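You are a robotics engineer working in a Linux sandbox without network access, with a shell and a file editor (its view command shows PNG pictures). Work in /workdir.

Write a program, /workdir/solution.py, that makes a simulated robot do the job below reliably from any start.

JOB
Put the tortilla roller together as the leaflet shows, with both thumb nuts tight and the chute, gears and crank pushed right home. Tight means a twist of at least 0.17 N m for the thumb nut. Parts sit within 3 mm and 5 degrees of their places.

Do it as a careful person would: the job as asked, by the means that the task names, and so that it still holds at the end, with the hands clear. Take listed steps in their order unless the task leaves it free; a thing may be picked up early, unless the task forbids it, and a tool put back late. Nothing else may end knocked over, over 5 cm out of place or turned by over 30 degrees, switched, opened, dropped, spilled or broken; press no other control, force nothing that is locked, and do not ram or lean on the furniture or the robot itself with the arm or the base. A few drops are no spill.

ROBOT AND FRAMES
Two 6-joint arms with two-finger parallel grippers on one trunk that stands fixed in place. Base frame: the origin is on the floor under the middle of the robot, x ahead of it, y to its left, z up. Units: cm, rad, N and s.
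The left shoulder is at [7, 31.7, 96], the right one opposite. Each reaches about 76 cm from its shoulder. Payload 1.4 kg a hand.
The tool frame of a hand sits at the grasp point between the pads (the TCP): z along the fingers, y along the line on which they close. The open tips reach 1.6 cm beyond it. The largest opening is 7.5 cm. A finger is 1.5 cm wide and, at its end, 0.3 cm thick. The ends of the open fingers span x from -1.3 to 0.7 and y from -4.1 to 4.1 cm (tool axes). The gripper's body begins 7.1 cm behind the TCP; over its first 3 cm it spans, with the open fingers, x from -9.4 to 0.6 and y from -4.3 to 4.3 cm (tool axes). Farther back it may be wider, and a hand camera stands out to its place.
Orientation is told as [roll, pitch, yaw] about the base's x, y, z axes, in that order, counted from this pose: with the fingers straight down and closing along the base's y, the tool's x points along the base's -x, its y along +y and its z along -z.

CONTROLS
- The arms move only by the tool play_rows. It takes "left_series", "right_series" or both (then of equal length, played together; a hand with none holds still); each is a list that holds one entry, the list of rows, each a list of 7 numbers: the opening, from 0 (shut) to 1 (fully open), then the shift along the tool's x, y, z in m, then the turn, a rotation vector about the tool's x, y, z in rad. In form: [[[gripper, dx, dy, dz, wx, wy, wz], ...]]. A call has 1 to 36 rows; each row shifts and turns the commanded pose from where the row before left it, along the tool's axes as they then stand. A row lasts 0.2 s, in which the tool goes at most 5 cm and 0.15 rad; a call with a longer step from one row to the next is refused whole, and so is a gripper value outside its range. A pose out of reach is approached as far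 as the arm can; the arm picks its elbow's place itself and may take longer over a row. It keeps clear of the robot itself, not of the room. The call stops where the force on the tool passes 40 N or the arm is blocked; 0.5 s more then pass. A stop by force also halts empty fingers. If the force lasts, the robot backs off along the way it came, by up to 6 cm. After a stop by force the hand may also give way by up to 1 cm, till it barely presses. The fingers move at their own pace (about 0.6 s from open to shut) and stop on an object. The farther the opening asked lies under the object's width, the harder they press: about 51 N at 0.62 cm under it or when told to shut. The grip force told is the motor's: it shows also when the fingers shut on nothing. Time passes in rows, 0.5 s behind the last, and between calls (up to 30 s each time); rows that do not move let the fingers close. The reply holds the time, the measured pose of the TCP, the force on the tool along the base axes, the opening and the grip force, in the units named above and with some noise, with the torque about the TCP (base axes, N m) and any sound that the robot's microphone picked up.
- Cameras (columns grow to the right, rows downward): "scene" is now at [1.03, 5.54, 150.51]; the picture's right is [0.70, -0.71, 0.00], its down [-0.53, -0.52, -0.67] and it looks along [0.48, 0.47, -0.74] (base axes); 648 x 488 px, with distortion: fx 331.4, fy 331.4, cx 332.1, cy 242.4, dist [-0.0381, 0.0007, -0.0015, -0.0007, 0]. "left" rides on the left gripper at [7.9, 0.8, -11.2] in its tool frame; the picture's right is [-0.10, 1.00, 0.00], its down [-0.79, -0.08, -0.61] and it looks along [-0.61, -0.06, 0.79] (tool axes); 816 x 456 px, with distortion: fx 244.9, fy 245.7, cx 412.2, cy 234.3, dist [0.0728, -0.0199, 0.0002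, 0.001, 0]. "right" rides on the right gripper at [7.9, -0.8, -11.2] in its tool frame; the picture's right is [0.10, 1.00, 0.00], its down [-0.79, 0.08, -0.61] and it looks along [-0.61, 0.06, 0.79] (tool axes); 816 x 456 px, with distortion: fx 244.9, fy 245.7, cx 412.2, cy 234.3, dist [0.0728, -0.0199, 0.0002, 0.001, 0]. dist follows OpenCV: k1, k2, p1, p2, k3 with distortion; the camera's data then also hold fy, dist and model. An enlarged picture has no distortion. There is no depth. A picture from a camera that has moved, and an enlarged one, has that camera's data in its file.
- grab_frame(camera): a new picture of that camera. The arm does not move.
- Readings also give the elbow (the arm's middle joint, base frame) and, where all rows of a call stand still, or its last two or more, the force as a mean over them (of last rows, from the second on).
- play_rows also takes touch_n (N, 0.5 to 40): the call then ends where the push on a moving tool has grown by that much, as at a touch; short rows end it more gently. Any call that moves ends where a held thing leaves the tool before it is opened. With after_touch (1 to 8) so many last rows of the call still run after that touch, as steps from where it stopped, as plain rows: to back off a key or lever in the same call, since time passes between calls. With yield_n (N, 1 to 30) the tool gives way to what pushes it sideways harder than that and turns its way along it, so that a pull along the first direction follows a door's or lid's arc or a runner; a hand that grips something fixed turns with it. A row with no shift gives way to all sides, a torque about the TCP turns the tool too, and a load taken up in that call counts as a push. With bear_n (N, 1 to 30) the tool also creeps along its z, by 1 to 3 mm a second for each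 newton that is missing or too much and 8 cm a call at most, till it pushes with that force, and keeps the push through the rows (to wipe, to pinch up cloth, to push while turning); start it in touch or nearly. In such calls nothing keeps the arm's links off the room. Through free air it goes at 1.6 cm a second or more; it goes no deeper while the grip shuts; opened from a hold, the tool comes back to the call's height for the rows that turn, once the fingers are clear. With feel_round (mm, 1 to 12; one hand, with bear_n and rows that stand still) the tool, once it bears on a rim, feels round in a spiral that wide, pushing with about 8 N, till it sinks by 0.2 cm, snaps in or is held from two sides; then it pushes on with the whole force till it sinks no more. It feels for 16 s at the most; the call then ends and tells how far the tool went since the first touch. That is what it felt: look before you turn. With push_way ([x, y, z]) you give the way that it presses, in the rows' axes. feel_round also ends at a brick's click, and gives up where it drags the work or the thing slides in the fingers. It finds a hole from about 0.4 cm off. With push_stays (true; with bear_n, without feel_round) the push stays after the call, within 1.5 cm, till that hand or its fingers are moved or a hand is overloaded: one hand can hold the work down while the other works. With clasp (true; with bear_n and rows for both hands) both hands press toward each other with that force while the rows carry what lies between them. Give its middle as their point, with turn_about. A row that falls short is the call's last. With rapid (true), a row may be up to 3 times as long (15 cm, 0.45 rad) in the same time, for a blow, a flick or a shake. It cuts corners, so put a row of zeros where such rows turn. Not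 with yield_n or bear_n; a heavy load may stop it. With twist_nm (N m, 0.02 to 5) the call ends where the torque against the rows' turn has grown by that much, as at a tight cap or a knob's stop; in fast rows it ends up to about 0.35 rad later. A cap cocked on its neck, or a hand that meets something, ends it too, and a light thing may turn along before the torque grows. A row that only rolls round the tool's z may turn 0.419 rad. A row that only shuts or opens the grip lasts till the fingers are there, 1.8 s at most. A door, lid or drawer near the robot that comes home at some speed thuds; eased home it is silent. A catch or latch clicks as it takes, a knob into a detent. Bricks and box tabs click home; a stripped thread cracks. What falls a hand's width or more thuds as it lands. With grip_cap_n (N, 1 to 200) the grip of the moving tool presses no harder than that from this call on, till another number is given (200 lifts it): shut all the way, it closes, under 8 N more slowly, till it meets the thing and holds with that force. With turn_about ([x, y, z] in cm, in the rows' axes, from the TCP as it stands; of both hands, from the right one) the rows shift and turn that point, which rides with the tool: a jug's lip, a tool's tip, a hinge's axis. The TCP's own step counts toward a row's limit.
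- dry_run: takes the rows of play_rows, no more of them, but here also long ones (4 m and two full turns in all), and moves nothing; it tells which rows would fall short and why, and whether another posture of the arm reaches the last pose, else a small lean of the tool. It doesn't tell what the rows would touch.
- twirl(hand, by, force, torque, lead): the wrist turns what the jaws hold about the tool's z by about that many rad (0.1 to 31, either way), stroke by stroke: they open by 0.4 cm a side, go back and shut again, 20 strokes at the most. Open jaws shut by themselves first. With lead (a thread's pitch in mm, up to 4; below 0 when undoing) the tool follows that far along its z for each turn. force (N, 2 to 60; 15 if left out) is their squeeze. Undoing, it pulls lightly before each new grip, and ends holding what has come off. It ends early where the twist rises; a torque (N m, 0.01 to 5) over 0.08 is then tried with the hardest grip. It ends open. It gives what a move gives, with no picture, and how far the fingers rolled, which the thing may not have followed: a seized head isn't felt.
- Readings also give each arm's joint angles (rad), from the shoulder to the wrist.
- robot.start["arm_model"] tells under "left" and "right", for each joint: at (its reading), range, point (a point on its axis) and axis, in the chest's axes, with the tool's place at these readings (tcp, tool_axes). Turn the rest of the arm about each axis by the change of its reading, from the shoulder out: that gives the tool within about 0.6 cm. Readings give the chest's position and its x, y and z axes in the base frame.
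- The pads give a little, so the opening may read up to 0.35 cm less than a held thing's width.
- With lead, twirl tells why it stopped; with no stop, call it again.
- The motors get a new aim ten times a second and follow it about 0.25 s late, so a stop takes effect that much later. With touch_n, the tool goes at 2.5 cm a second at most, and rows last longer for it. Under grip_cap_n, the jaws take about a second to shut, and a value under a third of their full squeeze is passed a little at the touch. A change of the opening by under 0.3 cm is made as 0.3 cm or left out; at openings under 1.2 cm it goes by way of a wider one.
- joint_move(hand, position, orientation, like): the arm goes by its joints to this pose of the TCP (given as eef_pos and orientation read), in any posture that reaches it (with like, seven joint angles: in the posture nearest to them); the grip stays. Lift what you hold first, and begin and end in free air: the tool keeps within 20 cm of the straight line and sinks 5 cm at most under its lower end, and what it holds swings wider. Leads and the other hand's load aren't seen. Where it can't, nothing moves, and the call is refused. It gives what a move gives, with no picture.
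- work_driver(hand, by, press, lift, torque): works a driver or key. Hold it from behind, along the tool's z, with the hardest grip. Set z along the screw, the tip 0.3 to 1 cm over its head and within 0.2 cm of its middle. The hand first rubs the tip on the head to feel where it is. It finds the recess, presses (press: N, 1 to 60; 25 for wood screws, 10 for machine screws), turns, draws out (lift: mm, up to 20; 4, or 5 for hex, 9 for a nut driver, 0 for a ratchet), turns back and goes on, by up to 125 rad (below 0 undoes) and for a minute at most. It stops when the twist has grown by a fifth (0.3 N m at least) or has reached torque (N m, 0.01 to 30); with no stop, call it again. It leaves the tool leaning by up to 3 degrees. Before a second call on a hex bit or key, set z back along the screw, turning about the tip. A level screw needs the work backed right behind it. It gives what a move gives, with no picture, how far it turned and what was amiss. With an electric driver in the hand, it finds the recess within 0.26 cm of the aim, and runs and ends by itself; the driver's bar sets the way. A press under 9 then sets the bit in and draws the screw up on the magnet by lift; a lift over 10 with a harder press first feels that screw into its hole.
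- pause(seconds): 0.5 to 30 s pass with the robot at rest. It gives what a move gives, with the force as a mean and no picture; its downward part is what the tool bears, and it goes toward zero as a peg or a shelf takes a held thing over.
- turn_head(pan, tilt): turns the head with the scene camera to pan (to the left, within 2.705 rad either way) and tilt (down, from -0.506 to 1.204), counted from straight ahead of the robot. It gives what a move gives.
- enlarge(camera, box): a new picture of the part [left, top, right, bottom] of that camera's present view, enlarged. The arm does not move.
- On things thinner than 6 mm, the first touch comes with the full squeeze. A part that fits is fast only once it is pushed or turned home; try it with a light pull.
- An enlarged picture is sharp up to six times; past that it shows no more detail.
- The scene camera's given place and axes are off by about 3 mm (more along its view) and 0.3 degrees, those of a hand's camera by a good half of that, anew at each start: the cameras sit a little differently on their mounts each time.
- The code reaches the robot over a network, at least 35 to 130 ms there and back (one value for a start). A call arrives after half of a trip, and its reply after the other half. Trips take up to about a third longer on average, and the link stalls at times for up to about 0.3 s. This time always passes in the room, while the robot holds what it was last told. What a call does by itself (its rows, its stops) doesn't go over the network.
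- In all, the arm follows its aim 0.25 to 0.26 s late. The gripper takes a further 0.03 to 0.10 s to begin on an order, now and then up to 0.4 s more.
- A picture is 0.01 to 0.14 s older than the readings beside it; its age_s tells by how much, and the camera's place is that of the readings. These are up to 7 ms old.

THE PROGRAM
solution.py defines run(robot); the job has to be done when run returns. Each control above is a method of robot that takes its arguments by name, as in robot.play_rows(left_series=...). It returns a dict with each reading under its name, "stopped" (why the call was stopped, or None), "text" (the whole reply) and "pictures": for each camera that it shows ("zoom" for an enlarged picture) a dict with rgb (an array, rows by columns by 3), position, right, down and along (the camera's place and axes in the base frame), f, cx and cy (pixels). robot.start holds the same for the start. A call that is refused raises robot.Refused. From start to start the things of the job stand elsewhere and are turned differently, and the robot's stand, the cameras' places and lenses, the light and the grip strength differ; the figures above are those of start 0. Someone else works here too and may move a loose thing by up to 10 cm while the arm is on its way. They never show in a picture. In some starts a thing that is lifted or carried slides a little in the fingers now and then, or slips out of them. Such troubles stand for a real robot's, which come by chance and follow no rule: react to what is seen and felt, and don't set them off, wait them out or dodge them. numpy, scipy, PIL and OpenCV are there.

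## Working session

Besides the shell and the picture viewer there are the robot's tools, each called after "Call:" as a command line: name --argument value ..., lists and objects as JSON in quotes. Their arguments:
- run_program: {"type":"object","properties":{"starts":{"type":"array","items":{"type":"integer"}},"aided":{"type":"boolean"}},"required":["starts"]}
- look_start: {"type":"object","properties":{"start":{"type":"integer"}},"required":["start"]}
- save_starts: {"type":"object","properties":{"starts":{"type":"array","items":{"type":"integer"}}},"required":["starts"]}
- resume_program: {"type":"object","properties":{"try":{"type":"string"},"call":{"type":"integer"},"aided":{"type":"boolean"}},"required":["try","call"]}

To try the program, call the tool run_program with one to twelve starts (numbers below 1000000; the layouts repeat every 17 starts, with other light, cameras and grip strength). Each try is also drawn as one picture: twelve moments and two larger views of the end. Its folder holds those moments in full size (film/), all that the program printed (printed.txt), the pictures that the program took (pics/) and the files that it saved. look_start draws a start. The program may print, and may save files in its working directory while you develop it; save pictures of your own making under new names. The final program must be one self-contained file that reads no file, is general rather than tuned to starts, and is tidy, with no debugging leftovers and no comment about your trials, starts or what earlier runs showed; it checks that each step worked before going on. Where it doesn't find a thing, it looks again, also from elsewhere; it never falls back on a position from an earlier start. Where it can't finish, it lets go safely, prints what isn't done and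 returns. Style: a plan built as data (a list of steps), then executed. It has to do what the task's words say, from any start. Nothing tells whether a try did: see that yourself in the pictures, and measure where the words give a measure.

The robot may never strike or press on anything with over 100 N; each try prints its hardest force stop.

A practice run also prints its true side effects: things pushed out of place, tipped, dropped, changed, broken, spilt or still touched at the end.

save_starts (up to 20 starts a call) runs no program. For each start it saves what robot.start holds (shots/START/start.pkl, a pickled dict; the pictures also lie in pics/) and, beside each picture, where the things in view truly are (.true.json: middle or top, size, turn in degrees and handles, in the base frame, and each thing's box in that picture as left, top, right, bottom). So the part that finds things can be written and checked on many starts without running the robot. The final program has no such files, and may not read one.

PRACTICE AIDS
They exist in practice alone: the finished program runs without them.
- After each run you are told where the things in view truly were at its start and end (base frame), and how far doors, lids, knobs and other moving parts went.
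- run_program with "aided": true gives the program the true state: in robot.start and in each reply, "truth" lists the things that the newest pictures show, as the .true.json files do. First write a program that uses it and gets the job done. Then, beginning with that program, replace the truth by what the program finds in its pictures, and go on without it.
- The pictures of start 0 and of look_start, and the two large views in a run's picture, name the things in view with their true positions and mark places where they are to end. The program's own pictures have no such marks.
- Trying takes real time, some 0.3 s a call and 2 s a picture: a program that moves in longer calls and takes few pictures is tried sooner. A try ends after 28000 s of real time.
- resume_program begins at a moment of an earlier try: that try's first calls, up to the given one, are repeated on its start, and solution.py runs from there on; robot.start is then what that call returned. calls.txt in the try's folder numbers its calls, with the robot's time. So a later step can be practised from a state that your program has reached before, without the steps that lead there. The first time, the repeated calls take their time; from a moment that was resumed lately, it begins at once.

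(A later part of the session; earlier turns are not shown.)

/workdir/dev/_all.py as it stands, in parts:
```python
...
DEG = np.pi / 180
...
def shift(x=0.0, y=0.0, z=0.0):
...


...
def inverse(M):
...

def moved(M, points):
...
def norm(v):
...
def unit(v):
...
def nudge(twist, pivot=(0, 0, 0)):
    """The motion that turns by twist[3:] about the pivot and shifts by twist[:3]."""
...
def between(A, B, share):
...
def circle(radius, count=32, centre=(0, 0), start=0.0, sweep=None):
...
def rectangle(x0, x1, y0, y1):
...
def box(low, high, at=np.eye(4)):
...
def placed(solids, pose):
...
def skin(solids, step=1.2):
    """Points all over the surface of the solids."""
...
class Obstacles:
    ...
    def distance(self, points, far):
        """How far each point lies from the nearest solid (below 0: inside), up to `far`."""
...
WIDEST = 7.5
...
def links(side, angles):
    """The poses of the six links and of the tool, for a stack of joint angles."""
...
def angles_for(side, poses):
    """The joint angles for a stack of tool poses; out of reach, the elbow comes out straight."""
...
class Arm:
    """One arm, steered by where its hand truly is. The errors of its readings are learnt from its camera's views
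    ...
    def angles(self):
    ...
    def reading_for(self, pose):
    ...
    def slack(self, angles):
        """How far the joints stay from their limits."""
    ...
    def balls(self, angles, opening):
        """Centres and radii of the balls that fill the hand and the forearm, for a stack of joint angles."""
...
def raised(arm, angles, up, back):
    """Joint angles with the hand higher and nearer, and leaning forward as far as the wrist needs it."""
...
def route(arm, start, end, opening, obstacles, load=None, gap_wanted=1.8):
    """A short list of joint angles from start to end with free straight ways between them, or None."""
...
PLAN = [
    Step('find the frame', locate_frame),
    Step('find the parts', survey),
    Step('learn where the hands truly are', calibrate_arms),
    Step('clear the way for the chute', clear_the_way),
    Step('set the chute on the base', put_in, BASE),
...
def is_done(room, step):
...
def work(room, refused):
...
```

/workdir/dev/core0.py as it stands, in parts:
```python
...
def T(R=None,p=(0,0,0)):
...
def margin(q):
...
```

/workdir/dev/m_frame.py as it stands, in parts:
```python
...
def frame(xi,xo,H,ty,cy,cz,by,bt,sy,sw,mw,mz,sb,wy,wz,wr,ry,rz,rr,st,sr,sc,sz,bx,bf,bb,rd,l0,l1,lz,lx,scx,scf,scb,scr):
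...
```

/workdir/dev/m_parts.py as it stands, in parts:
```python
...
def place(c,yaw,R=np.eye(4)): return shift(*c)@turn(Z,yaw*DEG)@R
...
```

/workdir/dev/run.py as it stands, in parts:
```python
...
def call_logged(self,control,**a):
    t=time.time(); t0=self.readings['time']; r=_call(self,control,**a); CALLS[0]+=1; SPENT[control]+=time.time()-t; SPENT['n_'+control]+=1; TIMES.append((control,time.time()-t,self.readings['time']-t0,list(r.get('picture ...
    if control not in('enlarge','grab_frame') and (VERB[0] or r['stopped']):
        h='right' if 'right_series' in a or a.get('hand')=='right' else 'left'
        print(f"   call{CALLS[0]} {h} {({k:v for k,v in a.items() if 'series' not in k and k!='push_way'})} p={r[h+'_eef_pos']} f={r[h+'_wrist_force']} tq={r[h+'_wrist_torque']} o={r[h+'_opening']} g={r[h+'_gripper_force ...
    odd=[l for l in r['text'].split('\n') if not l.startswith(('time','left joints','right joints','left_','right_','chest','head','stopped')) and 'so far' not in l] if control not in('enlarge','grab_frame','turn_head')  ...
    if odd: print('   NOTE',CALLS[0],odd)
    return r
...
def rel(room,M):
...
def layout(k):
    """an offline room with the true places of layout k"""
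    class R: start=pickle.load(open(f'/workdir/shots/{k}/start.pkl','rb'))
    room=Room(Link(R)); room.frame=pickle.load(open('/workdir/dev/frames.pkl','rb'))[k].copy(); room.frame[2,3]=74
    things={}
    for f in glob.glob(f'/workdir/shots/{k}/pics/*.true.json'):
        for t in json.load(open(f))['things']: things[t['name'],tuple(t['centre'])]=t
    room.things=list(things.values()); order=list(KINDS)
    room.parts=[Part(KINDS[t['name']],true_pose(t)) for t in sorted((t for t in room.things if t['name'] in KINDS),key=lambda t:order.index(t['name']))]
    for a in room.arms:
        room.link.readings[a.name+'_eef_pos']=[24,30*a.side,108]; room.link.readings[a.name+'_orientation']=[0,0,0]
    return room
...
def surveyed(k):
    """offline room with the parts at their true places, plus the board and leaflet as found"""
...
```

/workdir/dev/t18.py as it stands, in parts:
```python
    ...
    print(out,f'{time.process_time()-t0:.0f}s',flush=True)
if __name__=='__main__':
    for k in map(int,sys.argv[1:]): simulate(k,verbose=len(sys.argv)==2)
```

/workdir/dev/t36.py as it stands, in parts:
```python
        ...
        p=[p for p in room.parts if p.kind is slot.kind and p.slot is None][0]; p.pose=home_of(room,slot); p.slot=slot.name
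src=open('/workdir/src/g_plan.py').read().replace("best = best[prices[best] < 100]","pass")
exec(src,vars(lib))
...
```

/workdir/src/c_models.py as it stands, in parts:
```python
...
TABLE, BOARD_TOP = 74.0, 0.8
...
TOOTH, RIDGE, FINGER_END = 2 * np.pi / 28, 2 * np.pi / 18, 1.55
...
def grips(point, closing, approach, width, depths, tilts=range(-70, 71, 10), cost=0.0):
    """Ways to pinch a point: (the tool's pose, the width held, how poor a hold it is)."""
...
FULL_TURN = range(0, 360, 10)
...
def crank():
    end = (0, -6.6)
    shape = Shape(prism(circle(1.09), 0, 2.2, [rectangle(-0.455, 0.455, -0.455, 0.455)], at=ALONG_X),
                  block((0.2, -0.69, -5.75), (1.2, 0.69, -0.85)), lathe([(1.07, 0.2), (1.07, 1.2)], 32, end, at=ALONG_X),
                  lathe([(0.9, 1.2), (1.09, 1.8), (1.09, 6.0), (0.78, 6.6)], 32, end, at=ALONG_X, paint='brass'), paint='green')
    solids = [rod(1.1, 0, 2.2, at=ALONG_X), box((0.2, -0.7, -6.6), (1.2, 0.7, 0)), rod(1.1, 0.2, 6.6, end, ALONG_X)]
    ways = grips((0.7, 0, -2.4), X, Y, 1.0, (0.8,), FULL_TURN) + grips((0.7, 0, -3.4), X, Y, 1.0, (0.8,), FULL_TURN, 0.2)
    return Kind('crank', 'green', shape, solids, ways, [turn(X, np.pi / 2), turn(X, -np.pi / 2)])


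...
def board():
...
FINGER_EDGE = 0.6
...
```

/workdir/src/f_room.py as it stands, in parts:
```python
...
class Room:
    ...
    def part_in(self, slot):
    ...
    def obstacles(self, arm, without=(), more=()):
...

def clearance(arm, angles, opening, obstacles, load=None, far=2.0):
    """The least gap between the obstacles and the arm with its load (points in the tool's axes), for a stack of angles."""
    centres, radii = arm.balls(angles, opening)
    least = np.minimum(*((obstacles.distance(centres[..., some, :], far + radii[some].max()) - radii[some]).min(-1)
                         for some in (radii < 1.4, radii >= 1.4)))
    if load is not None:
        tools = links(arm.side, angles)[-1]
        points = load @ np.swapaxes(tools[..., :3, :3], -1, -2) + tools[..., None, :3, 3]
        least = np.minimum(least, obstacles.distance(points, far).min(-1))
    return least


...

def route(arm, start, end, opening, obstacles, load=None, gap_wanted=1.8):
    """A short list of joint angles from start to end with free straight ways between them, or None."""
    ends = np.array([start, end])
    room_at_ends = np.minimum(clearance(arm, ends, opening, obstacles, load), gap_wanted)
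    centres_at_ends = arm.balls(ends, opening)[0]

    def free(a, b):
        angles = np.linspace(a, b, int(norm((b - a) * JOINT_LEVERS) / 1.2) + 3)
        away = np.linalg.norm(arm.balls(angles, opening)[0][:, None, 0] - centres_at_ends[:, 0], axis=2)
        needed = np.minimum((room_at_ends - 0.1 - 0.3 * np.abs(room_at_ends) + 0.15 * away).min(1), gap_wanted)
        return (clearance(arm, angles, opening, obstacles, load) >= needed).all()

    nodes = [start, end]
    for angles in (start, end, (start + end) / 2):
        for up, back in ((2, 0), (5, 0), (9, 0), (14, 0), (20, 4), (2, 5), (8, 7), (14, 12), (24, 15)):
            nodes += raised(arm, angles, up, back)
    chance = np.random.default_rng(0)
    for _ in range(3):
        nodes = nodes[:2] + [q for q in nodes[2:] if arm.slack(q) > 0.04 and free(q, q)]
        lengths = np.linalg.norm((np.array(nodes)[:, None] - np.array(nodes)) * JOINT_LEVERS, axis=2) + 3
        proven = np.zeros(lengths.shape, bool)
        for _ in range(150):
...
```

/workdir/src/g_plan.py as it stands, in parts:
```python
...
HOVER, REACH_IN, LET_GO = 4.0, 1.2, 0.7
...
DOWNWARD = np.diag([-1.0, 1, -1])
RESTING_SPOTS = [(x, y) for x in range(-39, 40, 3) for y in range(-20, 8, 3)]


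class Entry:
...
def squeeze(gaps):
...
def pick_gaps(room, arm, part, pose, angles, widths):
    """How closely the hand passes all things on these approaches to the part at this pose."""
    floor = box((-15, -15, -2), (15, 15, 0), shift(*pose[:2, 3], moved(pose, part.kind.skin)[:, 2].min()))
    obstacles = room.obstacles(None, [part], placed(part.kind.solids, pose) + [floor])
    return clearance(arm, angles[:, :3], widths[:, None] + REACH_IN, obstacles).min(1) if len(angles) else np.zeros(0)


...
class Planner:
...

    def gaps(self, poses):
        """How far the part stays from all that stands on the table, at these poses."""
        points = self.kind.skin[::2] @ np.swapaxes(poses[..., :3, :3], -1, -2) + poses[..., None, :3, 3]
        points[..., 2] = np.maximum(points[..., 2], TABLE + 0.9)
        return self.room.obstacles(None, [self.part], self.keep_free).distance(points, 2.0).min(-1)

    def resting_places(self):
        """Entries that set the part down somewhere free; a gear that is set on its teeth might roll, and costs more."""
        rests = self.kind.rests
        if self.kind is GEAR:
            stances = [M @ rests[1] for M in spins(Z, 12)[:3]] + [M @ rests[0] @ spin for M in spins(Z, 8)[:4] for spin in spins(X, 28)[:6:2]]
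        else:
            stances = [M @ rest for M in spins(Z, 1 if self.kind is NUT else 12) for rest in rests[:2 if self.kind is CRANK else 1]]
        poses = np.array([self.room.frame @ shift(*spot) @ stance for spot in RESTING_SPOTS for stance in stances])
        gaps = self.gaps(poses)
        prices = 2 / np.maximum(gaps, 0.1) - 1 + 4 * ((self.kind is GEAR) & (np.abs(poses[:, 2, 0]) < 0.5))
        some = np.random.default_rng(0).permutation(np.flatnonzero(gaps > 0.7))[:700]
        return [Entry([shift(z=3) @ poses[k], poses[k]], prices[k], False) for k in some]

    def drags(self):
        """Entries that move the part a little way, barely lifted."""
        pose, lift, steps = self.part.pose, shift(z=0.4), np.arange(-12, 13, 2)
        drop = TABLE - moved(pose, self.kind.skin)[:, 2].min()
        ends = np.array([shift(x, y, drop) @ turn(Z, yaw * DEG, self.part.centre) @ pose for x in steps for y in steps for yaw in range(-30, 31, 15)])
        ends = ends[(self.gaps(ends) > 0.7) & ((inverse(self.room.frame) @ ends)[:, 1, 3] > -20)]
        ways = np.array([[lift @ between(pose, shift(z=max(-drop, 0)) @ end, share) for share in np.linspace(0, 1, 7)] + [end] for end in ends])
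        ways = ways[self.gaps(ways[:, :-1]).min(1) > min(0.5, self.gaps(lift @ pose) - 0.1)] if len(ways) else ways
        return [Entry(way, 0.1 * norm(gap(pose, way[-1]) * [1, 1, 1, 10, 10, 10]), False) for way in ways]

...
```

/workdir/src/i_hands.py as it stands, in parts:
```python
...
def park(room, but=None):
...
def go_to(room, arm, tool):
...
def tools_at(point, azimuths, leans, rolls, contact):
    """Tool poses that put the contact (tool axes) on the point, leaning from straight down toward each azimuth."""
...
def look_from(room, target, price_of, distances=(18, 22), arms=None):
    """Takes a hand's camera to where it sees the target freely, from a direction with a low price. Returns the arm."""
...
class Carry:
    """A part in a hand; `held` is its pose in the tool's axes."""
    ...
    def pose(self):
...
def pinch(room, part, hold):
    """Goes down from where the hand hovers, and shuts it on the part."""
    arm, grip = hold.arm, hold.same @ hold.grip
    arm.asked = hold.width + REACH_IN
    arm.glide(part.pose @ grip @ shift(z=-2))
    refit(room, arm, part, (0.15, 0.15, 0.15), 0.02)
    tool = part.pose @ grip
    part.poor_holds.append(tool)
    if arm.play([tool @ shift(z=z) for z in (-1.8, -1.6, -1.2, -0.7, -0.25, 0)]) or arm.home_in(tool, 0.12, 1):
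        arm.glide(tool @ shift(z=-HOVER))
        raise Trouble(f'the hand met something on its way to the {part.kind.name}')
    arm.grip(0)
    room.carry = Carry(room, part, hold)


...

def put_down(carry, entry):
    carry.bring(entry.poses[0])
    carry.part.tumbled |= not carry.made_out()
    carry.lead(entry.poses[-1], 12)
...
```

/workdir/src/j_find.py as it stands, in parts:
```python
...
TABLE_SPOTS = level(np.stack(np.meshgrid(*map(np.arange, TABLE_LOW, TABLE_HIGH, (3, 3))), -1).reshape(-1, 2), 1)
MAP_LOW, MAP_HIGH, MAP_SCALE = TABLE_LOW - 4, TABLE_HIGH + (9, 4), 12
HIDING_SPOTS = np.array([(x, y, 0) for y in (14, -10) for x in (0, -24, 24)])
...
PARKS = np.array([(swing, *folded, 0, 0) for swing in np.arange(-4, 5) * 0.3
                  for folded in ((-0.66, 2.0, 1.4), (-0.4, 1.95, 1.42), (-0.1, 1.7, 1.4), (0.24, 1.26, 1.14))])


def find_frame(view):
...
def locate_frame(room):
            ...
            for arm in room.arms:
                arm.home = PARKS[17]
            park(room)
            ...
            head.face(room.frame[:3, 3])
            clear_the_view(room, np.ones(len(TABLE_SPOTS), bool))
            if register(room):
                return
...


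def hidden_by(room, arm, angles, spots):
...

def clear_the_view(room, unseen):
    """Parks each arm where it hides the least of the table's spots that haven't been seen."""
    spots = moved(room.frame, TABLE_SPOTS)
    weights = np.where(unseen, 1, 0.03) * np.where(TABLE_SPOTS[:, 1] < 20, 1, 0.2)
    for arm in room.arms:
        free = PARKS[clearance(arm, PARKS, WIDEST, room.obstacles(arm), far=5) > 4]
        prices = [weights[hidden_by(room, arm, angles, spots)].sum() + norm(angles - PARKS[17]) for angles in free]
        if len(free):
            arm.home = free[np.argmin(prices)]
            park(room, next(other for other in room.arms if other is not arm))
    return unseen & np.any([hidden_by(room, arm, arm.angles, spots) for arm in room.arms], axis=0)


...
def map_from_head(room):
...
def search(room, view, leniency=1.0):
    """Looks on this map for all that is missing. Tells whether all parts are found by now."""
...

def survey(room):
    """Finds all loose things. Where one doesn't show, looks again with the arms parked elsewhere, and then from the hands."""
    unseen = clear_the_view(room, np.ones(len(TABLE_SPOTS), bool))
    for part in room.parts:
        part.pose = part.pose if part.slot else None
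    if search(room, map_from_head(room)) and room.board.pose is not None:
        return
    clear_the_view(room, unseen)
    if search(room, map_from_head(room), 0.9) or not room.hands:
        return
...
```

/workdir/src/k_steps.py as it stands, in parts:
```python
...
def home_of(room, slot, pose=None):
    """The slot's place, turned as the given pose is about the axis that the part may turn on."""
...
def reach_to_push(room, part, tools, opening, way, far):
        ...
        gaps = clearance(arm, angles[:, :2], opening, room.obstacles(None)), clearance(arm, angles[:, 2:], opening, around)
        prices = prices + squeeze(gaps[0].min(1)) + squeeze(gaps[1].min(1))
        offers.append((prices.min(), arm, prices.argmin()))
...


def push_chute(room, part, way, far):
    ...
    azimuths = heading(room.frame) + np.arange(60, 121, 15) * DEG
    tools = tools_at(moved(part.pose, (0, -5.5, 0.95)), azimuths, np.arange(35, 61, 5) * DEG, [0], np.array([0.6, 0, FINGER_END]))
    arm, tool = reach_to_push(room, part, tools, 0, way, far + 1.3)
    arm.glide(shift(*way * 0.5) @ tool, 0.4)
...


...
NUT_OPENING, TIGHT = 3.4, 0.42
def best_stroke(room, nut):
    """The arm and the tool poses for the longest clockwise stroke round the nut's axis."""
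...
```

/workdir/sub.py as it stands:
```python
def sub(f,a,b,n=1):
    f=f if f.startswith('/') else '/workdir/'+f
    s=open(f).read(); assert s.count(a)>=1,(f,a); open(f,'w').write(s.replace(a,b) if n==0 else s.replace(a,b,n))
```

View /workdir/pics/v.png

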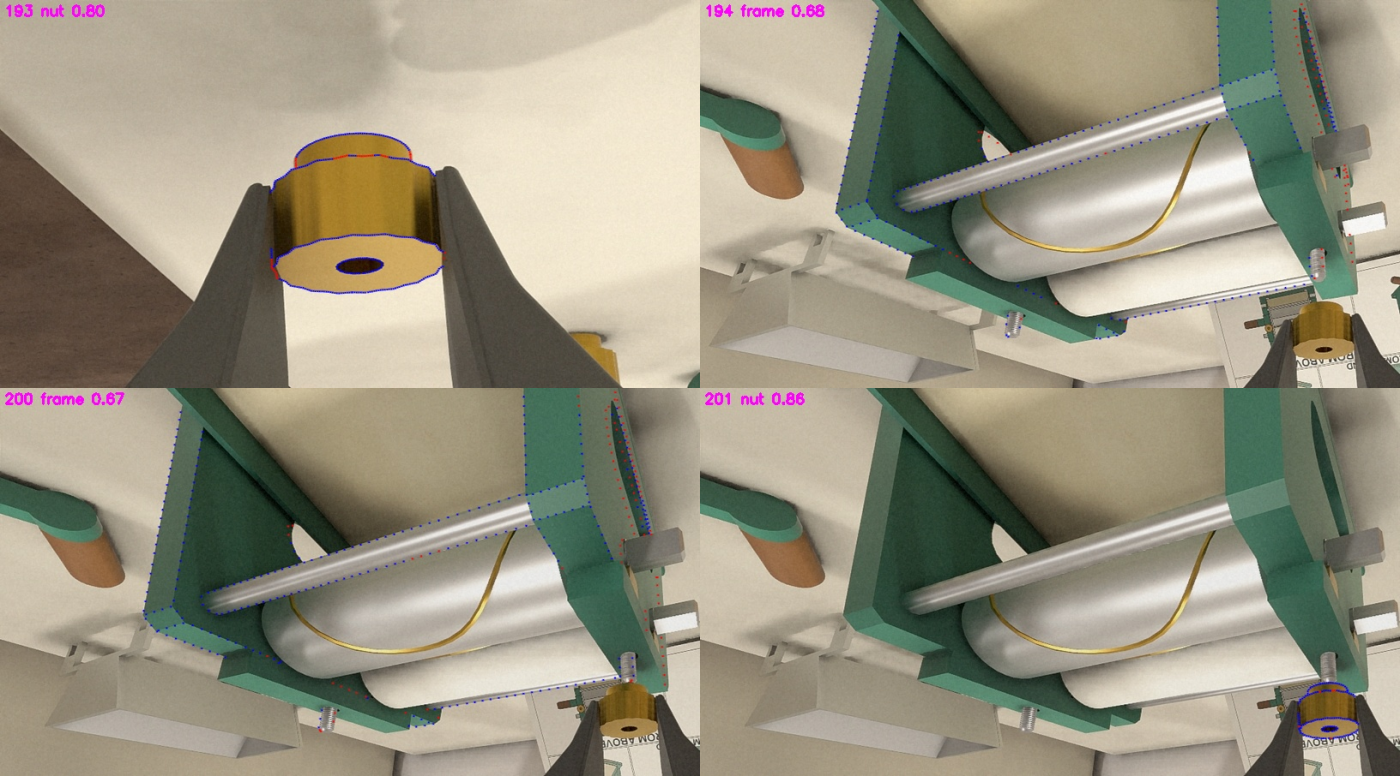

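```bash
cd /workdir; python - <<'E'
from sub import sub
# crank grips
sub('src/c_models.py',"""    ways = grips((0.7, 0, -2.4), X, Y, 1.0, (0.8,), FULL_TURN) + grips((0.7, 0, -3.4), X, Y, 1.0, (0.8,), FULL_TURN, 0.2)
""","""    ways = grips((0.7, 0, -2.4), X, Y, 1.0, (0.8,), FULL_TURN) + grips((0.7, 0, -3.4), X, Y, 1.0, (0.8,), FULL_TURN, 0.2)
    ways += grips((2.0, 0, 0), Z, Y, 2.15, (0.6,), FULL_TURN, 1) + grips((3.2, *end), Z, Y, 2.15, (0.7,), FULL_TURN, 3)
""")
# margins
sub('src/f_room.py','''def clearance(arm, angles, opening, obstacles, load=None, far=2.0):
    """The least gap between the obstacles and the arm with its load (points in the tool's axes), for a stack of angles."""
    centres, radii = arm.balls(angles, opening)
''','''def clearance(arm, angles, opening, obstacles, load=None, far=2.0, margin=0.0):
    """The least gap between the obstacles and the arm with its load (points in the tool's axes), for a stack of angles.
    All but the fingers count as thicker by the margin."""
    centres, radii = arm.balls(angles, opening)
    radii = radii + margin * (radii >= 1.4)
''')
sub('src/g_plan.py',"widths[:, None] + REACH_IN, obstacles).min(1)","widths[:, None] + REACH_IN, obstacles, margin=0.35).min(1)")
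sub('src/i_hands.py',"for z in (-1.8, -1.6, -1.2, -0.7, -0.25, 0)]) or","for z in (-1.8, -1.6, -1.2, -0.7, -0.25, 0)], touch_n=20) or")
# resting places
sub('src/g_plan.py',"RESTING_SPOTS = [(x, y) for x in range(-39, 40, 3) for y in range(-20, 8, 3)]\n","""RESTING_SPOTS = [(x, y) for x in range(-39, 40, 3) for y in range(-20, 8, 3)]
OFF_THE_TABLE = [box((-60, -60, 0), (60, -24.6, 12)), box((47, -60, 0), (90, 60, 12))]
""")
sub('src/g_plan.py','''    def gaps(self, poses):
        """How far the part stays from all that stands on the table, at these poses."""
        points = self.kind.skin[::2] @ np.swapaxes(poses[..., :3, :3], -1, -2) + poses[..., None, :3, 3]
        points[..., 2] = np.maximum(points[..., 2], TABLE + 0.9)
        return self.room.obstacles(None, [self.part], self.keep_free).distance(points, 2.0).min(-1)
''','''    def gaps(self, poses, flattened_to=np.inf):
        """How far the part stays from the table's edges and from all that stands on it, at these poses."""
        points = self.kind.skin[::2] @ np.swapaxes(poses[..., :3, :3], -1, -2) + poses[..., None, :3, 3]
        points[..., 2] = TABLE + np.clip(points[..., 2] - TABLE, 0.9, flattened_to)
        more = [*self.keep_free, *placed(OFF_THE_TABLE, self.room.frame)]
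        return self.room.obstacles(None, [self.part], more).distance(points, 2.0).min(-1)
''')
sub('src/g_plan.py',"        gaps = self.gaps(poses)\n","        gaps = np.minimum(self.gaps(poses), self.gaps(poses, 0.9))\n")
sub('src/g_plan.py',"ends = ends[(self.gaps(ends) > 0.7) & ((inverse(self.room.frame) @ ends)[:, 1, 3] > -20)]","ends = ends[self.gaps(ends) > 0.7]")
# chute push
sub('src/k_steps.py',"""    tools = tools_at(moved(part.pose, (0, -5.5, 0.95)), azimuths, np.arange(35, 61, 5) * DEG, [0], np.array([0.6, 0, FINGER_END]))
""","""    spot, leans = moved(part.pose, (0, -5.8, 0.85)), np.arange(35, 66, 5) * DEG
    tools = np.concatenate([tools_at(spot, azimuths, leans, [roll * DEG], np.array([FINGER_EDGE, 0.27 * np.sign(roll), FINGER_END]))
                            for roll in range(-90, 91, 30)])
""")
# parks
sub('src/j_find.py','''def clear_the_view(room, unseen):
    """Parks each arm where it hides the least of the table's spots that haven't been seen."""
    spots = moved(room.frame, TABLE_SPOTS)
    weights = np.where(unseen, 1, 0.03) * np.where(TABLE_SPOTS[:, 1] < 20, 1, 0.2)
    for arm in room.arms:
        free = PARKS[clearance(arm, PARKS, WIDEST, room.obstacles(arm), far=5) > 4]
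        prices = [weights[hidden_by(room, arm, angles, spots)].sum() + norm(angles - PARKS[17]) for angles in free]
        if len(free):
            arm.home = free[np.argmin(prices)]
            park(room, next(other for other in room.arms if other is not arm))
    return unseen & np.any([hidden_by(room, arm, arm.angles, spots) for arm in room.arms], axis=0)
''','''def clear_the_view(room, spots, weights):
    """Parks each arm, as folded as may be, where it hides the least of these spots. Returns which are still hidden."""
    spots = moved(room.frame, spots)
    for arm, other in (room.arms, room.arms[::-1]):
        free = PARKS[clearance(arm, PARKS, WIDEST, room.obstacles(arm), far=5) > 4]
        prices = [(weights * hidden_by(room, arm, angles, spots)).sum() + norm(angles - FOLDED) - 0.5 * arm.side * angles[0] for angles in free]
        if len(free):
            arm.home = free[np.argmin(prices)]
            park(room, other)
    return np.any([hidden_by(room, arm, arm.angles, spots) for arm in room.arms], axis=0)
''')
sub('src/j_find.py',"""(-0.1, 1.7, 1.4), (0.24, 1.26, 1.14))])
""","""(-0.1, 1.7, 1.4), (0.24, 1.26, 1.14))])
FOLDED = np.array([0, -0.4, 1.95, 1.42, 0, 0])
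""")
sub('src/j_find.py',"arm.home = PARKS[17]","arm.home = FOLDED")
sub('src/j_find.py',"            clear_the_view(room, np.ones(len(TABLE_SPOTS), bool))\n            if register","            clear_the_view(room, TABLE_SPOTS, SPOT_WEIGHTS)\n            if register")
sub('src/j_find.py',"MAP_LOW, MAP_HIGH, MAP_SCALE =","""SPOT_WEIGHTS = np.where(TABLE_SPOTS[:, 1] < 20, 1, 0.2)
MACHINE_SPOTS = skin([box((-12, -10, 0), (12, 10, 14))], 6)
MAP_LOW, MAP_HIGH, MAP_SCALE =""")
sub('src/j_find.py','''def survey(room):
    """Finds all loose things. Where one doesn't show, looks again with the arms parked elsewhere, and then from the hands."""
    unseen = clear_the_view(room, np.ones(len(TABLE_SPOTS), bool))
    for part in room.parts:
        part.pose = part.pose if part.slot else None
    if search(room, map_from_head(room)) and room.board.pose is not None:
        return
    clear_the_view(room, unseen)
''','''def scan(room):
    """Finds all loose things. Where one doesn't show, looks again with the arms parked elsewhere, and then from the hands."""
    unseen = clear_the_view(room, TABLE_SPOTS, SPOT_WEIGHTS)
    for part in room.parts:
        part.pose = part.pose if part.slot else None
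    if search(room, map_from_head(room)) and room.board.pose is not None:
        return
    clear_the_view(room, TABLE_SPOTS, SPOT_WEIGHTS * np.where(unseen, 1, 0.03))
''')
open('src/j_find.py','a').write('''

def survey(room):
    scan(room)
    clear_the_view(room, MACHINE_SPOTS, 0.2)
''')
E
cat > dev/mock.py <<'E'
"""kinematic mock of the whole plan: no pictures, no physics"""
from run import *
import run as runmod
rng=np.random.default_rng(0); T=[0.]; OUT=[]; ROOM=[None]; V=[0]; SPIN={}
def put(arm,pose):
    r=arm.reading_for(pose); R=arm.link.readings
    R[arm.name+'_eef_pos']=r[:3,3]; R[arm.name+'_orientation']=Rotation.from_matrix(r[:3,:3]*[-1,1,-1]).as_euler('xyz')
def play(self,poses,openings=None,**o):
    T[0]+=.2*len(poses)+.6; put(self,poses[-1])
    if openings is not None: self.asked=openings[-1]
    self.link.readings[self.name+'_opening']=self.asked if self.asked>0 else (ROOM[0].carry.width if ROOM[0].carry else 2.25 if openings is not None else 0)
def grip(self,o,**k): self.asked=o; T[0]+=1.2; self.link.readings[self.name+'_opening']=o or 2.25; self.link.readings[self.name+'_wrist_torque']=[0,0,1]
Arm.play=play; Arm.grip=grip; Arm.bear=lambda *a,**k:None; Arm.check_mount=lambda s:None
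lib.sight=lambda *a,**k:True
def refit(room,arm,part,shifts=(.5,),yaw=.06): part.pose=nudge(rng.normal(size=6)*[1,1,.3,0,0,.08]*shifts[0]*.2,part.centre)@part.pose
lib.refit=refit; lib.right_way_round=lambda k,p,*a:p
def made_out(c):
    if not hasattr(c,'m'): c.m=1; c.held=nudge(rng.normal(size=6)*[.1,.02,.1,.005,.012,.005],(0,0,1))@c.held
    return True
Carry.made_out=made_out; Carry.measure=lambda c:True; Carry.gripping=lambda c:True
def gauge(room,slot):
    p=room.part_in(slot); park(room); out=room.frame[:3,:3]@slot.out; h=home_of(room,slot,p.pose); far=(p.pose-h)[:3,3]@out; p.pose=shift(*out*far*(far>.3))@h; return far
lib.gauge=gauge
def read_square(room,slot,attempt):
    axle,side=home_of(room,slot.shaft),np.sign(slot.place[0]); wanted=room.frame[:3,:3]@unit((side*.85,-.35,.45))
    look_from(room,moved(axle,side*9.8*X),lambda ways:-5*ways@wanted); return SPIN[slot.shaft.name]
lib.read_square=read_square
lib.read_hole=lambda room,part: look_from(room,part.centre,lambda ways:5*np.abs(np.abs(ways@part.pose[:3,0])-.75))
def tighten(room,slot):
    nut=room.part_in(slot); arm,tools=best_stroke(room,nut); arm.asked=NUT_OPENING; go_to(room,arm,shift(z=2.5)@tools[0]); OUT.append(f'T{arm.name[0]}{len(tools)*5}'); nut.pose=home_of(room,slot); T[0]+=130; park(room)
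lib.scan=lambda room: (clear_the_view(room,TABLE_SPOTS,SPOT_WEIGHTS),T.__setitem__(0,T[0]+8))
def locate(room): pass
for i,s in enumerate(lib.PLAN):
    if s.action is lib.tighten: lib.PLAN[i]=s._replace(action=tighten)
    if s.action is lib.locate_frame: lib.PLAN[i]=s._replace(action=locate)
def wrap_fn(owner,name,after):
    f=getattr(owner,name)
    def g(*a,**k): r=f(*a,**k); after(r,*a,**k); return r
    setattr(owner,name,g)
def _p(r,room,part,h):
    OUT.append(f'{part.kind.name[:2]}:{h.arm.name[0]}{h.cost:.0f}'+('~' if h.drag is not None else ''))
    if V[0]: print(part.kind.name,rel(room,part.pose),h.arm.name,round(h.cost,1),round(h.width,1),(inverse(room.frame)@part.pose@h.same@h.grip)[:3,1:].T.round(2).tolist())
wrap_fn(lib,'pinch',_p); wrap_fn(lib,'put_down',lambda r,c,e:OUT.append('>'))
_route=lib.route
def route_(arm,a,b,*x,**k):
    t=time.process_time(); r=_route(arm,a,b,*x,**k); t=time.process_time()-t
    if r is None or t>3: OUT.append(f'[route {"FAIL" if r is None else "slow"} {t:.0f}s]'); pickle.dump((arm.name,arm.errors,a,b,x),open(f'/workdir/dev/cache/route_{K[0]}.pkl','wb'))
    return r
lib.route=route_; K=[0]
def make(k,seed):
    global rng
    rng=np.random.default_rng(seed*100+k); K[0]=k
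    room=surveyed(k); room.parts=room.parts[-2:]+room.parts[:-2]; ROOM[0]=room; T[0]=0; OUT.clear(); SPIN.update(rear=rng.uniform(-.8,.8),front=rng.uniform(-.8,.8))
    for a in room.arms: a.errors[a.ZEROS]=rng.normal(size=6)*a.SIZES[a.ZEROS]*.8; put(a,links(a.side,FOLDED)[-1]); a.home=FOLDED
    return room
def simulate(k,seed=0):
    room=make(k,seed); t0=time.process_time(); lib.MOST_SETBACKS=1
    class Ref(Exception): pass
    lib.print=lambda s: OUT.append('\n      !!'+s[11:]+'\n     ')
    lib.work(room,Ref)
    print(f'{k:2d}',*OUT,f'| {T[0]:.0f}s cpu {time.process_time()-t0:.0f}','OK' if all(is_done(room,s) for s in lib.PLAN) else 'FAIL',flush=True); return room
if __name__=='__main__':
    seed=int(sys.argv[1]); V[0]=len(sys.argv)==3
    for k in map(int,sys.argv[2:]): simulate(k,seed)
E
cat > mock.sh <<'E'
#!/bin/bash
cd /workdir/dev; export OMP_NUM_THREADS=1 OPENBLAS_NUM_THREADS=1
python mock.py $1 0 1 2 3 4 5 6 7 8 > /tmp/m1.txt 2>&1 & python mock.py $1 9 10 11 12 13 14 15 16 > /tmp/m2.txt 2>&1; wait; cat /tmp/m1.txt /tmp/m2.txt
E
chmod +x mock.sh; cat dev/lib.py | head -20; time ./mock.sh 0
```

```text
import glob,sys,os
_src=''.join(open(f).read() for f in sorted(glob.glob('/workdir/src/[a-z]_*.py')))
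exec(compile(_src,'/workdir/dev/_all.py','exec'))
open('/workdir/dev/_all.py','w').write(_src)
import pickle,time
sys.path.insert(0,'/workdir')
from tile import tile
def load(n): return pickle.load(open(glob.glob(f'/workdir/runs/{int(n):03d}_*/log.pkl')[0],'rb'))
np.set_printoptions(precision=3,suppress=True,linewidth=170)
def draw(view,things,s=1,txt='',im=None,most=3000):
    if im is None:
        im=(255*(view.rgb[:,:,::-1]/255.)**0.8).astype(np.uint8)
        im=cv2.resize(im,None,fx=s,fy=s,interpolation=cv2.INTER_CUBIC)
    for sh,P in things:
        o=Outline(sh,P,view,most)
        if len(o.points)==0: continue
        o.search(3); _,sure=o.pull(np.zeros(len(o.points)),0.8)
        for p,u in zip(o.pixels,sure):
            cv2.circle(im,tuple(np.round(((p+.5)*s-.5)*8).astype(int)),4,(255,0,0) if u>.5 else (0,0,255),-1,cv2.LINE_AA,3)
    cv2.putText(im,txt,(5,18),0,.55,(255,0,255),2)
 0 ch:l11 > ch:l2 pl:l2 fo:l5 ba:l2 ba:l2 nu:l1 Tl240 nu:l1 Tl240 ge:l2 ge:l8 > ge:l2 cr:l5 ho:l1 | 746s cpu 25 OK
 1 ba:l23 > ch:r2 pl:l2 fo:l4 ba:l2 
      !!"put a bearing bar on the right wall": no hand can take the bar.
      
      !!"put a bearing bar on the right wall": no hand can take the bar.
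      | 204s cpu 11 FAIL
 2 nu:r24 > ch:r12 > ch:r2 [route FAIL 2s] 
      !!"set the chute on the base": the right arm finds no free way.
      > ch:r2 pl:l2 fo:l4 ba:l2 ba:r3 nu:l1 Tl165 nu:l1 Tr135 ge:l3 ge:l3 cr:r5 ho:r1 | 746s cpu 24 OK
 3 nu:r23 > ch:r2 pl:l2 fo:l4 ba:l3 ba:r3 nu:l1 Tl145 nu:r1 Tr155 ge:l3 ge:l3 cr:r6 ho:r1 | 698s cpu 14 OK
 4 ch:r2 pl:l2 fo:l4 ba:l2 ba:l3 nu:l1 Tl165 nu:l1 Tr135 ge:l2 ge:l15 > ge:l2 cr:r5 ho:r1 | 707s cpu 21 OK
 5 ba:l23 > ch:r2 pl:l22 > pl:l3 fo:l4 ba:l2 ba:l3 nu:l1 Tl165 nu:l2 Tr135 ge:l3 ge:l2 cr:r6 ho:r1 | 730s cpu 22 OK
 6 ch:r11 > ch:r2 pl:l20 > pl:l1 fo:l5 ba:l3 ba:r3 nu:l1 Tl155 nu:r1 Tr145 ge:l2 ge:l3 cr:r5 ho:r1 | 718s cpu 23 OK
 7 nu:l24 > ch:r2 pl:l22 > pl:l1 fo:l4 ba:l3 ba:r3 nu:l1 Tl155 nu:l1 Tr145 ge:l2 ge:l3 cr:r6 ho:r1 | 728s cpu 20 OK
 8 ba:l24 > nu:l24 > ch:r11 > ch:l2 pl:l20 > pl:l2 fo:l4 ba:l2 ba:l3 nu:l1 Tl165 nu:l1 Tr135 ge:l3 ge:l2 cr:r6 ho:r1 | 775s cpu 30 OK
 9 ba:r24 [route FAIL 1s] 
      !!"clear the way for the chute": the right arm finds no free way.
      [route FAIL 1s] 
      !!"clear the way for the chute": the right arm finds no free way.
      | 52s cpu 6 FAIL
10 ch:r2 [route FAIL 2s] 
      !!"set the chute on the base": the right arm finds no free way.
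      > ch:r2 [route FAIL 2s] 
      !!"set the chute on the base": the right arm finds no free way.
      | 88s cpu 7 FAIL
11 ch:r32 > ch:r32 > ch:r32 > ch:r32 > ch:r32~ ch:r34 > ch:r35 > ch:r36 > ch:r36 > ch:r35 > 
      !!"set the chute on the base": the chute does not go in.
      ch:r36 > ch:r36 > ch:r35 > ch:r35 > ch:r32~ ch:r34 > ch:r35~ ch:r36 > ch:r39 > ch:r39 > 
      !!"set the chute on the base": the chute does not go in.
      | 406s cpu 147 FAIL
12 ch:r31 > ch:l31 > ch:l31 > ch:l31 > ch:l31 > ch:l31 > ch:l31 > ch:l31 > ch:l31 > ch:l31 > 
      !!"set the chute on the base": the chute does not go in.
      ch:l31 > ch:l31 > ch:l31 > ch:l31 > ch:l31 > ch:l31 > ch:l31 > ch:l31 > ch:l31 > ch:l31 > 
      !!"set the chute on the base": the chute does not go in.
      | 363s cpu 123 FAIL
13 ba:r23 > ch:r2 pl:l18~ pl:l3 fo:l4 ba:r5 ba:r13~ ba:r4 nu:l1 Tl145 nu:r1 Tr155 ge:l3 ge:l2 cr:r6 ho:r1 | 766s cpu 29 OK
14 ch:r2 pl:l21 > pl:l1 fo:l4 ba:l3 ba:r83~ ba:r32~ ba:r12 > ba:l3 > ba:l3 > ba:l3 nu:l1 Tl165 nu:l1 Tl125 ge:l3 ge:l3 cr:r5 [route FAIL 1s] 
      !!"push the crank home": the left arm finds no free way.
      [route FAIL 1s] 
      !!"push the crank home": the left arm finds no free way.
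      | 792s cpu 30 FAIL
15 ba:l23 > ch:r11 > ch:l2 pl:l3 fo:l4 ba:l2 ba:l13~ ba:l4 > ba:l3 nu:l1 Tl165 nu:l1 Tr135 ge:l3 ge:l3 cr:r6 ho:r1 | 783s cpu 29 OK
16 ch:r2 pl:l2 fo:l5 ba:l3 ba:r12 > ba:l3 nu:l1 Tl165 nu:l1 Tr135 ge:l2 ge:l3 cr:r5 ho:r1 | 701s cpu 12 OK
real	6m26.012s
user	9m15.640s
sys	0m19.584s
```

```bash
cd /workdir/dev; cat > t22.py <<'E'
from run import *
for k in map(int,sys.argv[1:]):
    name,err,a,b,x=pickle.load(open(f'cache/route_{k}.pkl','rb')); room=surveyed(k); arm=next(z for z in room.arms if z.name==name); arm.errors=err
    opening,obs,load=x[:3]; Fi=inverse(room.frame)
    print(k,name,'opening',opening,load is not None)
    for q in(a,b):
        T=Fi@links(arm.side,q)[-1]
        print('  ',q.round(2),T[:3,3].round(1),T[:3,2].round(2),'slack',round(arm.slack(q),3),'arm',clearance(arm,q,opening,obs).round(2),'with load',clearance(arm,q,opening,obs,load).round(2),'raised',[[round(float(clearance(arm,r,opening,obs,load)),1) for r in raised(arm,q,u,bk)] for u,bk in((2,0),(5,0),(9,0),(14,0),(20,4),(2,5),(8,7))])
    t=time.process_time(); r=route(arm,a,b,*x); print('  ',r and len(r),round(time.process_time()-t,1))
E
python t22.py 2 9 10 14
```

```text
2 right opening 0.3 True
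   [-0.06  0.68  1.74  0.76 -0.7  -1.63] [33.5 -8.3  5.2] [-0.64 -0.   -0.77] slack 0.46 arm 2.0 with load 0.76 raised [[0.8], [0.8], [2.0], [2.0], [2.0], [1.5], [2.0]]
   [1.1  1.   1.09 0.72 0.61 1.04] [ -6.6 -18.4   6.6] [ 0.01  0.63 -0.78] slack 0.624 arm 0.94 with load 0.59 raised [[-0.4], [-1.1], [-1.0], [-0.8], [2.0], [0.6], [1.7]]
   None 1.6
9 right opening 1.8 True
   [1.01 0.89 1.42 0.84 0.7  1.57] [  4.2 -18.3   3.7] [ 0.35  0.54 -0.77] slack 0.587 arm 2.0 with load 1.61 raised [[2.0], [2.0], [2.0], [2.0], [2.0], [2.0], [1.3]]
   [-0.14  0.65  1.85  0.05 -0.41 -0.53] [40.1 -1.   5.4] [-0.32  0.56 -0.76] slack 1.131 arm 1.34 with load -0.09 raised [[-0.1], [0.1], [2.0], [2.0], [2.0], [1.8], [2.0]]
   None 0.9
10 right opening 0.3 True
   [0.54 0.82 1.56 0.13 0.33 0.42] [14.5 -0.8  4.7] [-0.    0.64 -0.77] slack 1.141 arm 1.22 with load 1.22 raised [[2.0], [2.0], [2.0], [2.0], [2.0], [0.2], [1.6]]
   [1.13 0.95 1.21 0.64 0.63 1.02] [ -6.5 -19.9   6. ] [ 0.01  0.65 -0.76] slack 0.79 arm 1.19 with load 0.59 raised [[-0.0], [-0.8], [-0.8], [-0.8], [2.0], [-0.9], [0.3]]
   None 1.4
14 left opening 1.4 False
   [-0.   -0.4   1.95  1.42 -0.   -0.  ] [-21.1 -33.2  28.3] [-0.    0.17 -0.99] slack 0.151 arm 2.0 with load 2.0 raised [[2.0], [2.0], [2.0], [2.0], [], [2.0], [2.0]]
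   [-0.95  1.21  0.96  0.32 -1.04  0.84] [14.7 -3.2 10. ] [-0.26  0.88 -0.41] slack 0.499 arm 2.0 with load 2.0 raised [[2.0], [-0.1], [1.1], [2.0], [2.0], [1.2], [2.0]]
   None 1.2
```

```bash
cd /workdir/dev; cat > t23.py <<'E'
from run import *
def why(room,arm,q,opening,obs,load):
    c,r=arm.balls(q,opening); Fi=inverse(room.frame)
    if load is not None: c=np.vstack([c,moved(links(arm.side,q)[-1],load)]); r=np.append(r,np.zeros(len(load)))
    d=obs.distance(c,9.)-r; k=d.argmin(); return f'{d[k]:.2f} ball {k}/{len(HAND)} r={r[k]:.1f} at F{moved(Fi,c[k]).round(1)} base{c[k].round(0)}'
for k in map(int,sys.argv[1:]):
    name,err,a,b,x=pickle.load(open(f'cache/route_{k}.pkl','rb')); room=surveyed(k); arm=next(z for z in room.arms if z.name==name); arm.errors=err
    print(k)
    for u,bk in((0,0),(5,0),(14,0),(8,7)): print('  ',u,bk,why(room,arm,raised(arm,b,u,bk)[0],*x[:3]))
E
python t23.py 2 10 9 14
```

```text
2
   0 0 0.59 ball 645/110 r=0.0 at F[-6.7 -7.7  4.8] base[47. 15. 79.]
   5 0 -1.09 ball 113/110 r=4.6 at F[-11.3 -23.1  29.1] base[ 31.  20. 103.]
   14 0 -0.78 ball 113/110 r=4.6 at F[-11.3 -23.1  38.1] base[ 31.  20. 112.]
   8 7 1.73 ball 105/110 r=2.8 at F[ -0.4 -35.7  18.7] base[19.  9. 93.]
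10
   0 0 0.59 ball 643/110 r=0.0 at F[-6.7 -7.8  2.9] base[47. 15. 77.]
   5 0 -0.83 ball 113/110 r=4.6 at F[-11.3 -25.1  28.4] base[ 29.  20. 102.]
   14 0 -0.83 ball 113/110 r=4.6 at F[-11.3 -25.1  37.4] base[ 29.  20. 111.]
   8 7 0.25 ball 105/110 r=2.8 at F[ -0.3 -37.3  17.8] base[17.  9. 92.]
9
   0 0 -0.09 ball 128/110 r=0.0 at F[36.8  3.   5. ] base[ 57. -29.  79.]
   5 0 0.12 ball 179/110 r=0.0 at F[38.2  2.3  8. ] base[ 57. -30.  82.]
   14 0 3.50 ball 110/110 r=5.5 at F[ 39.7 -36.   46.1] base[ 19. -32. 120.]
   8 7 3.50 ball 110/110 r=5.5 at F[ 39.1 -40.1  47.5] base[ 14. -31. 122.]
14
   0 0 2.00 ball 2/110 r=0.1 at F[13.9 -2.5  8.7] base[52. -5. 83.]
   5 0 -0.08 ball 1/110 r=0.1 at F[14.8 -1.5 15.2] base[53. -6. 89.]
   14 0 3.50 ball 110/110 r=5.5 at F[ -0.7 -34.2  34.7] base[ 21.  10. 109.]
   8 7 3.50 ball 110/110 r=5.5 at F[ -4.5 -37.   40.8] base[ 18.  13. 115.]
```

```bash
cd /workdir; python - <<'E'
from sub import sub
s=open('src/f_room.py').read()
i=s.index('def route(')
s=s[:i]+'''def shortest(nodes, free):
    """The shortest way from the first of these joint angles to the second by free straight ways between them, or None."""
    lengths = np.linalg.norm((np.array(nodes)[:, None] - np.array(nodes)) * JOINT_LEVERS, axis=2) + 3
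    proven = np.zeros(lengths.shape, bool)
    while (before := dijkstra(lengths, indices=1, return_predecessors=True)[1])[0] >= 0:
        way = [0]
        while way[-1] != 1:
            way.append(before[way[-1]])
        for a, b in zip(way, way[1:]):
            if not proven[a, b] and not free(nodes[a], nodes[b]):
                lengths[a, b] = lengths[b, a] = np.inf
                break
            proven[a, b] = proven[b, a] = True
        else:
            return [nodes[k] for k in way]
    return None


def roam(arm, start, end, free):
    """Grows a tree of free ways from either end till the two meet. Returns the joint angles on the way between."""
    trees, chance = ([[start]], [[end]]), np.random.default_rng(0)
    for k in range(1500):
        own, other = trees[k % 2], trees[1 - k % 2]
        way = own[int(len(own) * chance.random() ** 0.5)]
        step = way[-1] + chance.normal(size=6) * chance.choice([1.5, 4, 9]) / JOINT_LEVERS
        if arm.slack(step) > 0.04 and free(way[-1], step):
            own.append(way + [step])
            for rest in (min(other, key=lambda rest: norm((rest[-1] - step) * JOINT_LEVERS)), other[-1]):
                if free(step, rest[-1]):
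                    return own[-1][1:] + rest[1:]
    return []


'''+s[i:s.index("    nodes = [start, end]\n")]+'''    nodes = list(angles_for(arm.side, links(arm.side, ends)[-1] @ shift(z=-6)))
    for angles in (start, end, (start + end) / 2):
        for up, back in ((2, 0), (5, 0), (9, 0), (14, 0), (20, 4), (2, 5), (8, 7), (14, 12), (24, 15)):
            nodes += raised(arm, angles, up, back)
    nodes = [start, end] + [angles for angles in nodes if arm.slack(angles) > 0.04 and free(angles, angles)]
    return shortest(nodes, free) or shortest(nodes + roam(arm, start, end, free), free)
'''
open('src/f_room.py','w').write(s)
sub('src/j_find.py',"+ norm(angles - FOLDED) - 0.5 * arm.side * angles[0] for angles in free]","+ norm(angles - FOLDED - 0.6 * arm.side * np.eye(6)[0]) for angles in free]")
sub('src/g_plan.py',"gaps = np.minimum(self.gaps(poses), self.gaps(poses, 0.9))","gaps = np.min([self.gaps(poses, 0.9), self.gaps(poses), self.gaps(shift(z=4) @ poses)], 0)")
sub('src/k_steps.py',"prices = prices + squeeze(gaps[0].min(1)) + squeeze(gaps[1].min(1))","prices = prices + squeeze(gaps[0].min(1)) + squeeze(gaps[1].min(1)) + 0.5 * np.abs(angles[:, 0, 0])")
E
cd dev; python t22.py 2 9 10 14 | grep -v slack; cat > plan_view.py <<'E'
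from run import *
def top(room,txt='',S=6,extra=()):
    im=np.full((60*S,100*S,3),255,np.uint8); Fi=inverse(room.frame)
    px=lambda P:np.int32(np.round((moved(Fi,P)[...,:2]-(-50,30))*(S,-S)))
    cv2.rectangle(im,(int(3.6*S),0),(int(97*S),int(54.6*S)),(200,200,200),1)
    for x in range(-40,41,10):
        for y in range(-20,21,10): cv2.circle(im,((x+50)*S,(30-y)*S),1,(150,150,150),-1)
    def solids(ss,c):
        for s in ss: cv2.polylines(im,[cv2.convexHull(px(skin([s],50 if not s[2] else 1)))],True,c,1)
    solids(placed(FRAME_SOLIDS,room.frame),(0,120,0))
    for p in room.parts:
        if p.pose is not None: solids(p.solids,(0,0,255) if p.kind is CHUTE else (160,160,0) if p.kind in(BOARD,LEAFLET) else (0,0,0))
        if p.kind is CHUTE: cv2.circle(im,tuple(map(int,px(moved(p.pose,(0,-7,0))))),3,(0,0,255),-1)
    for ss in extra: solids(ss,(255,0,0))
    for s in(1,-1):
        for r in(60,65,70): cv2.circle(im,tuple(map(int,px(np.array([6,30*s,74.])))),r*S,(230,200,255) if s>0 else (200,230,200),1)
    cv2.putText(im,txt,(5,15),0,.5,(255,0,255),2); return im
if __name__=='__main__':
    ims=[top(surveyed(int(k)),k) for k in sys.argv[1:]]
    ims+=[ims[0]*0]*(len(ims)%2); cv2.imwrite('/workdir/pics/v.png',np.vstack([np.hstack(ims[i:i+2]) for i in range(0,len(ims),2)]))
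E
python plan_view.py 11 12 1 14
```

```text
2 right opening 0.3 True
   4 11.5
9 right opening 1.8 True
   5 1.9
10 right opening 0.3 True
   6 5.3
14 left opening 1.4 False
   3 0.1
```

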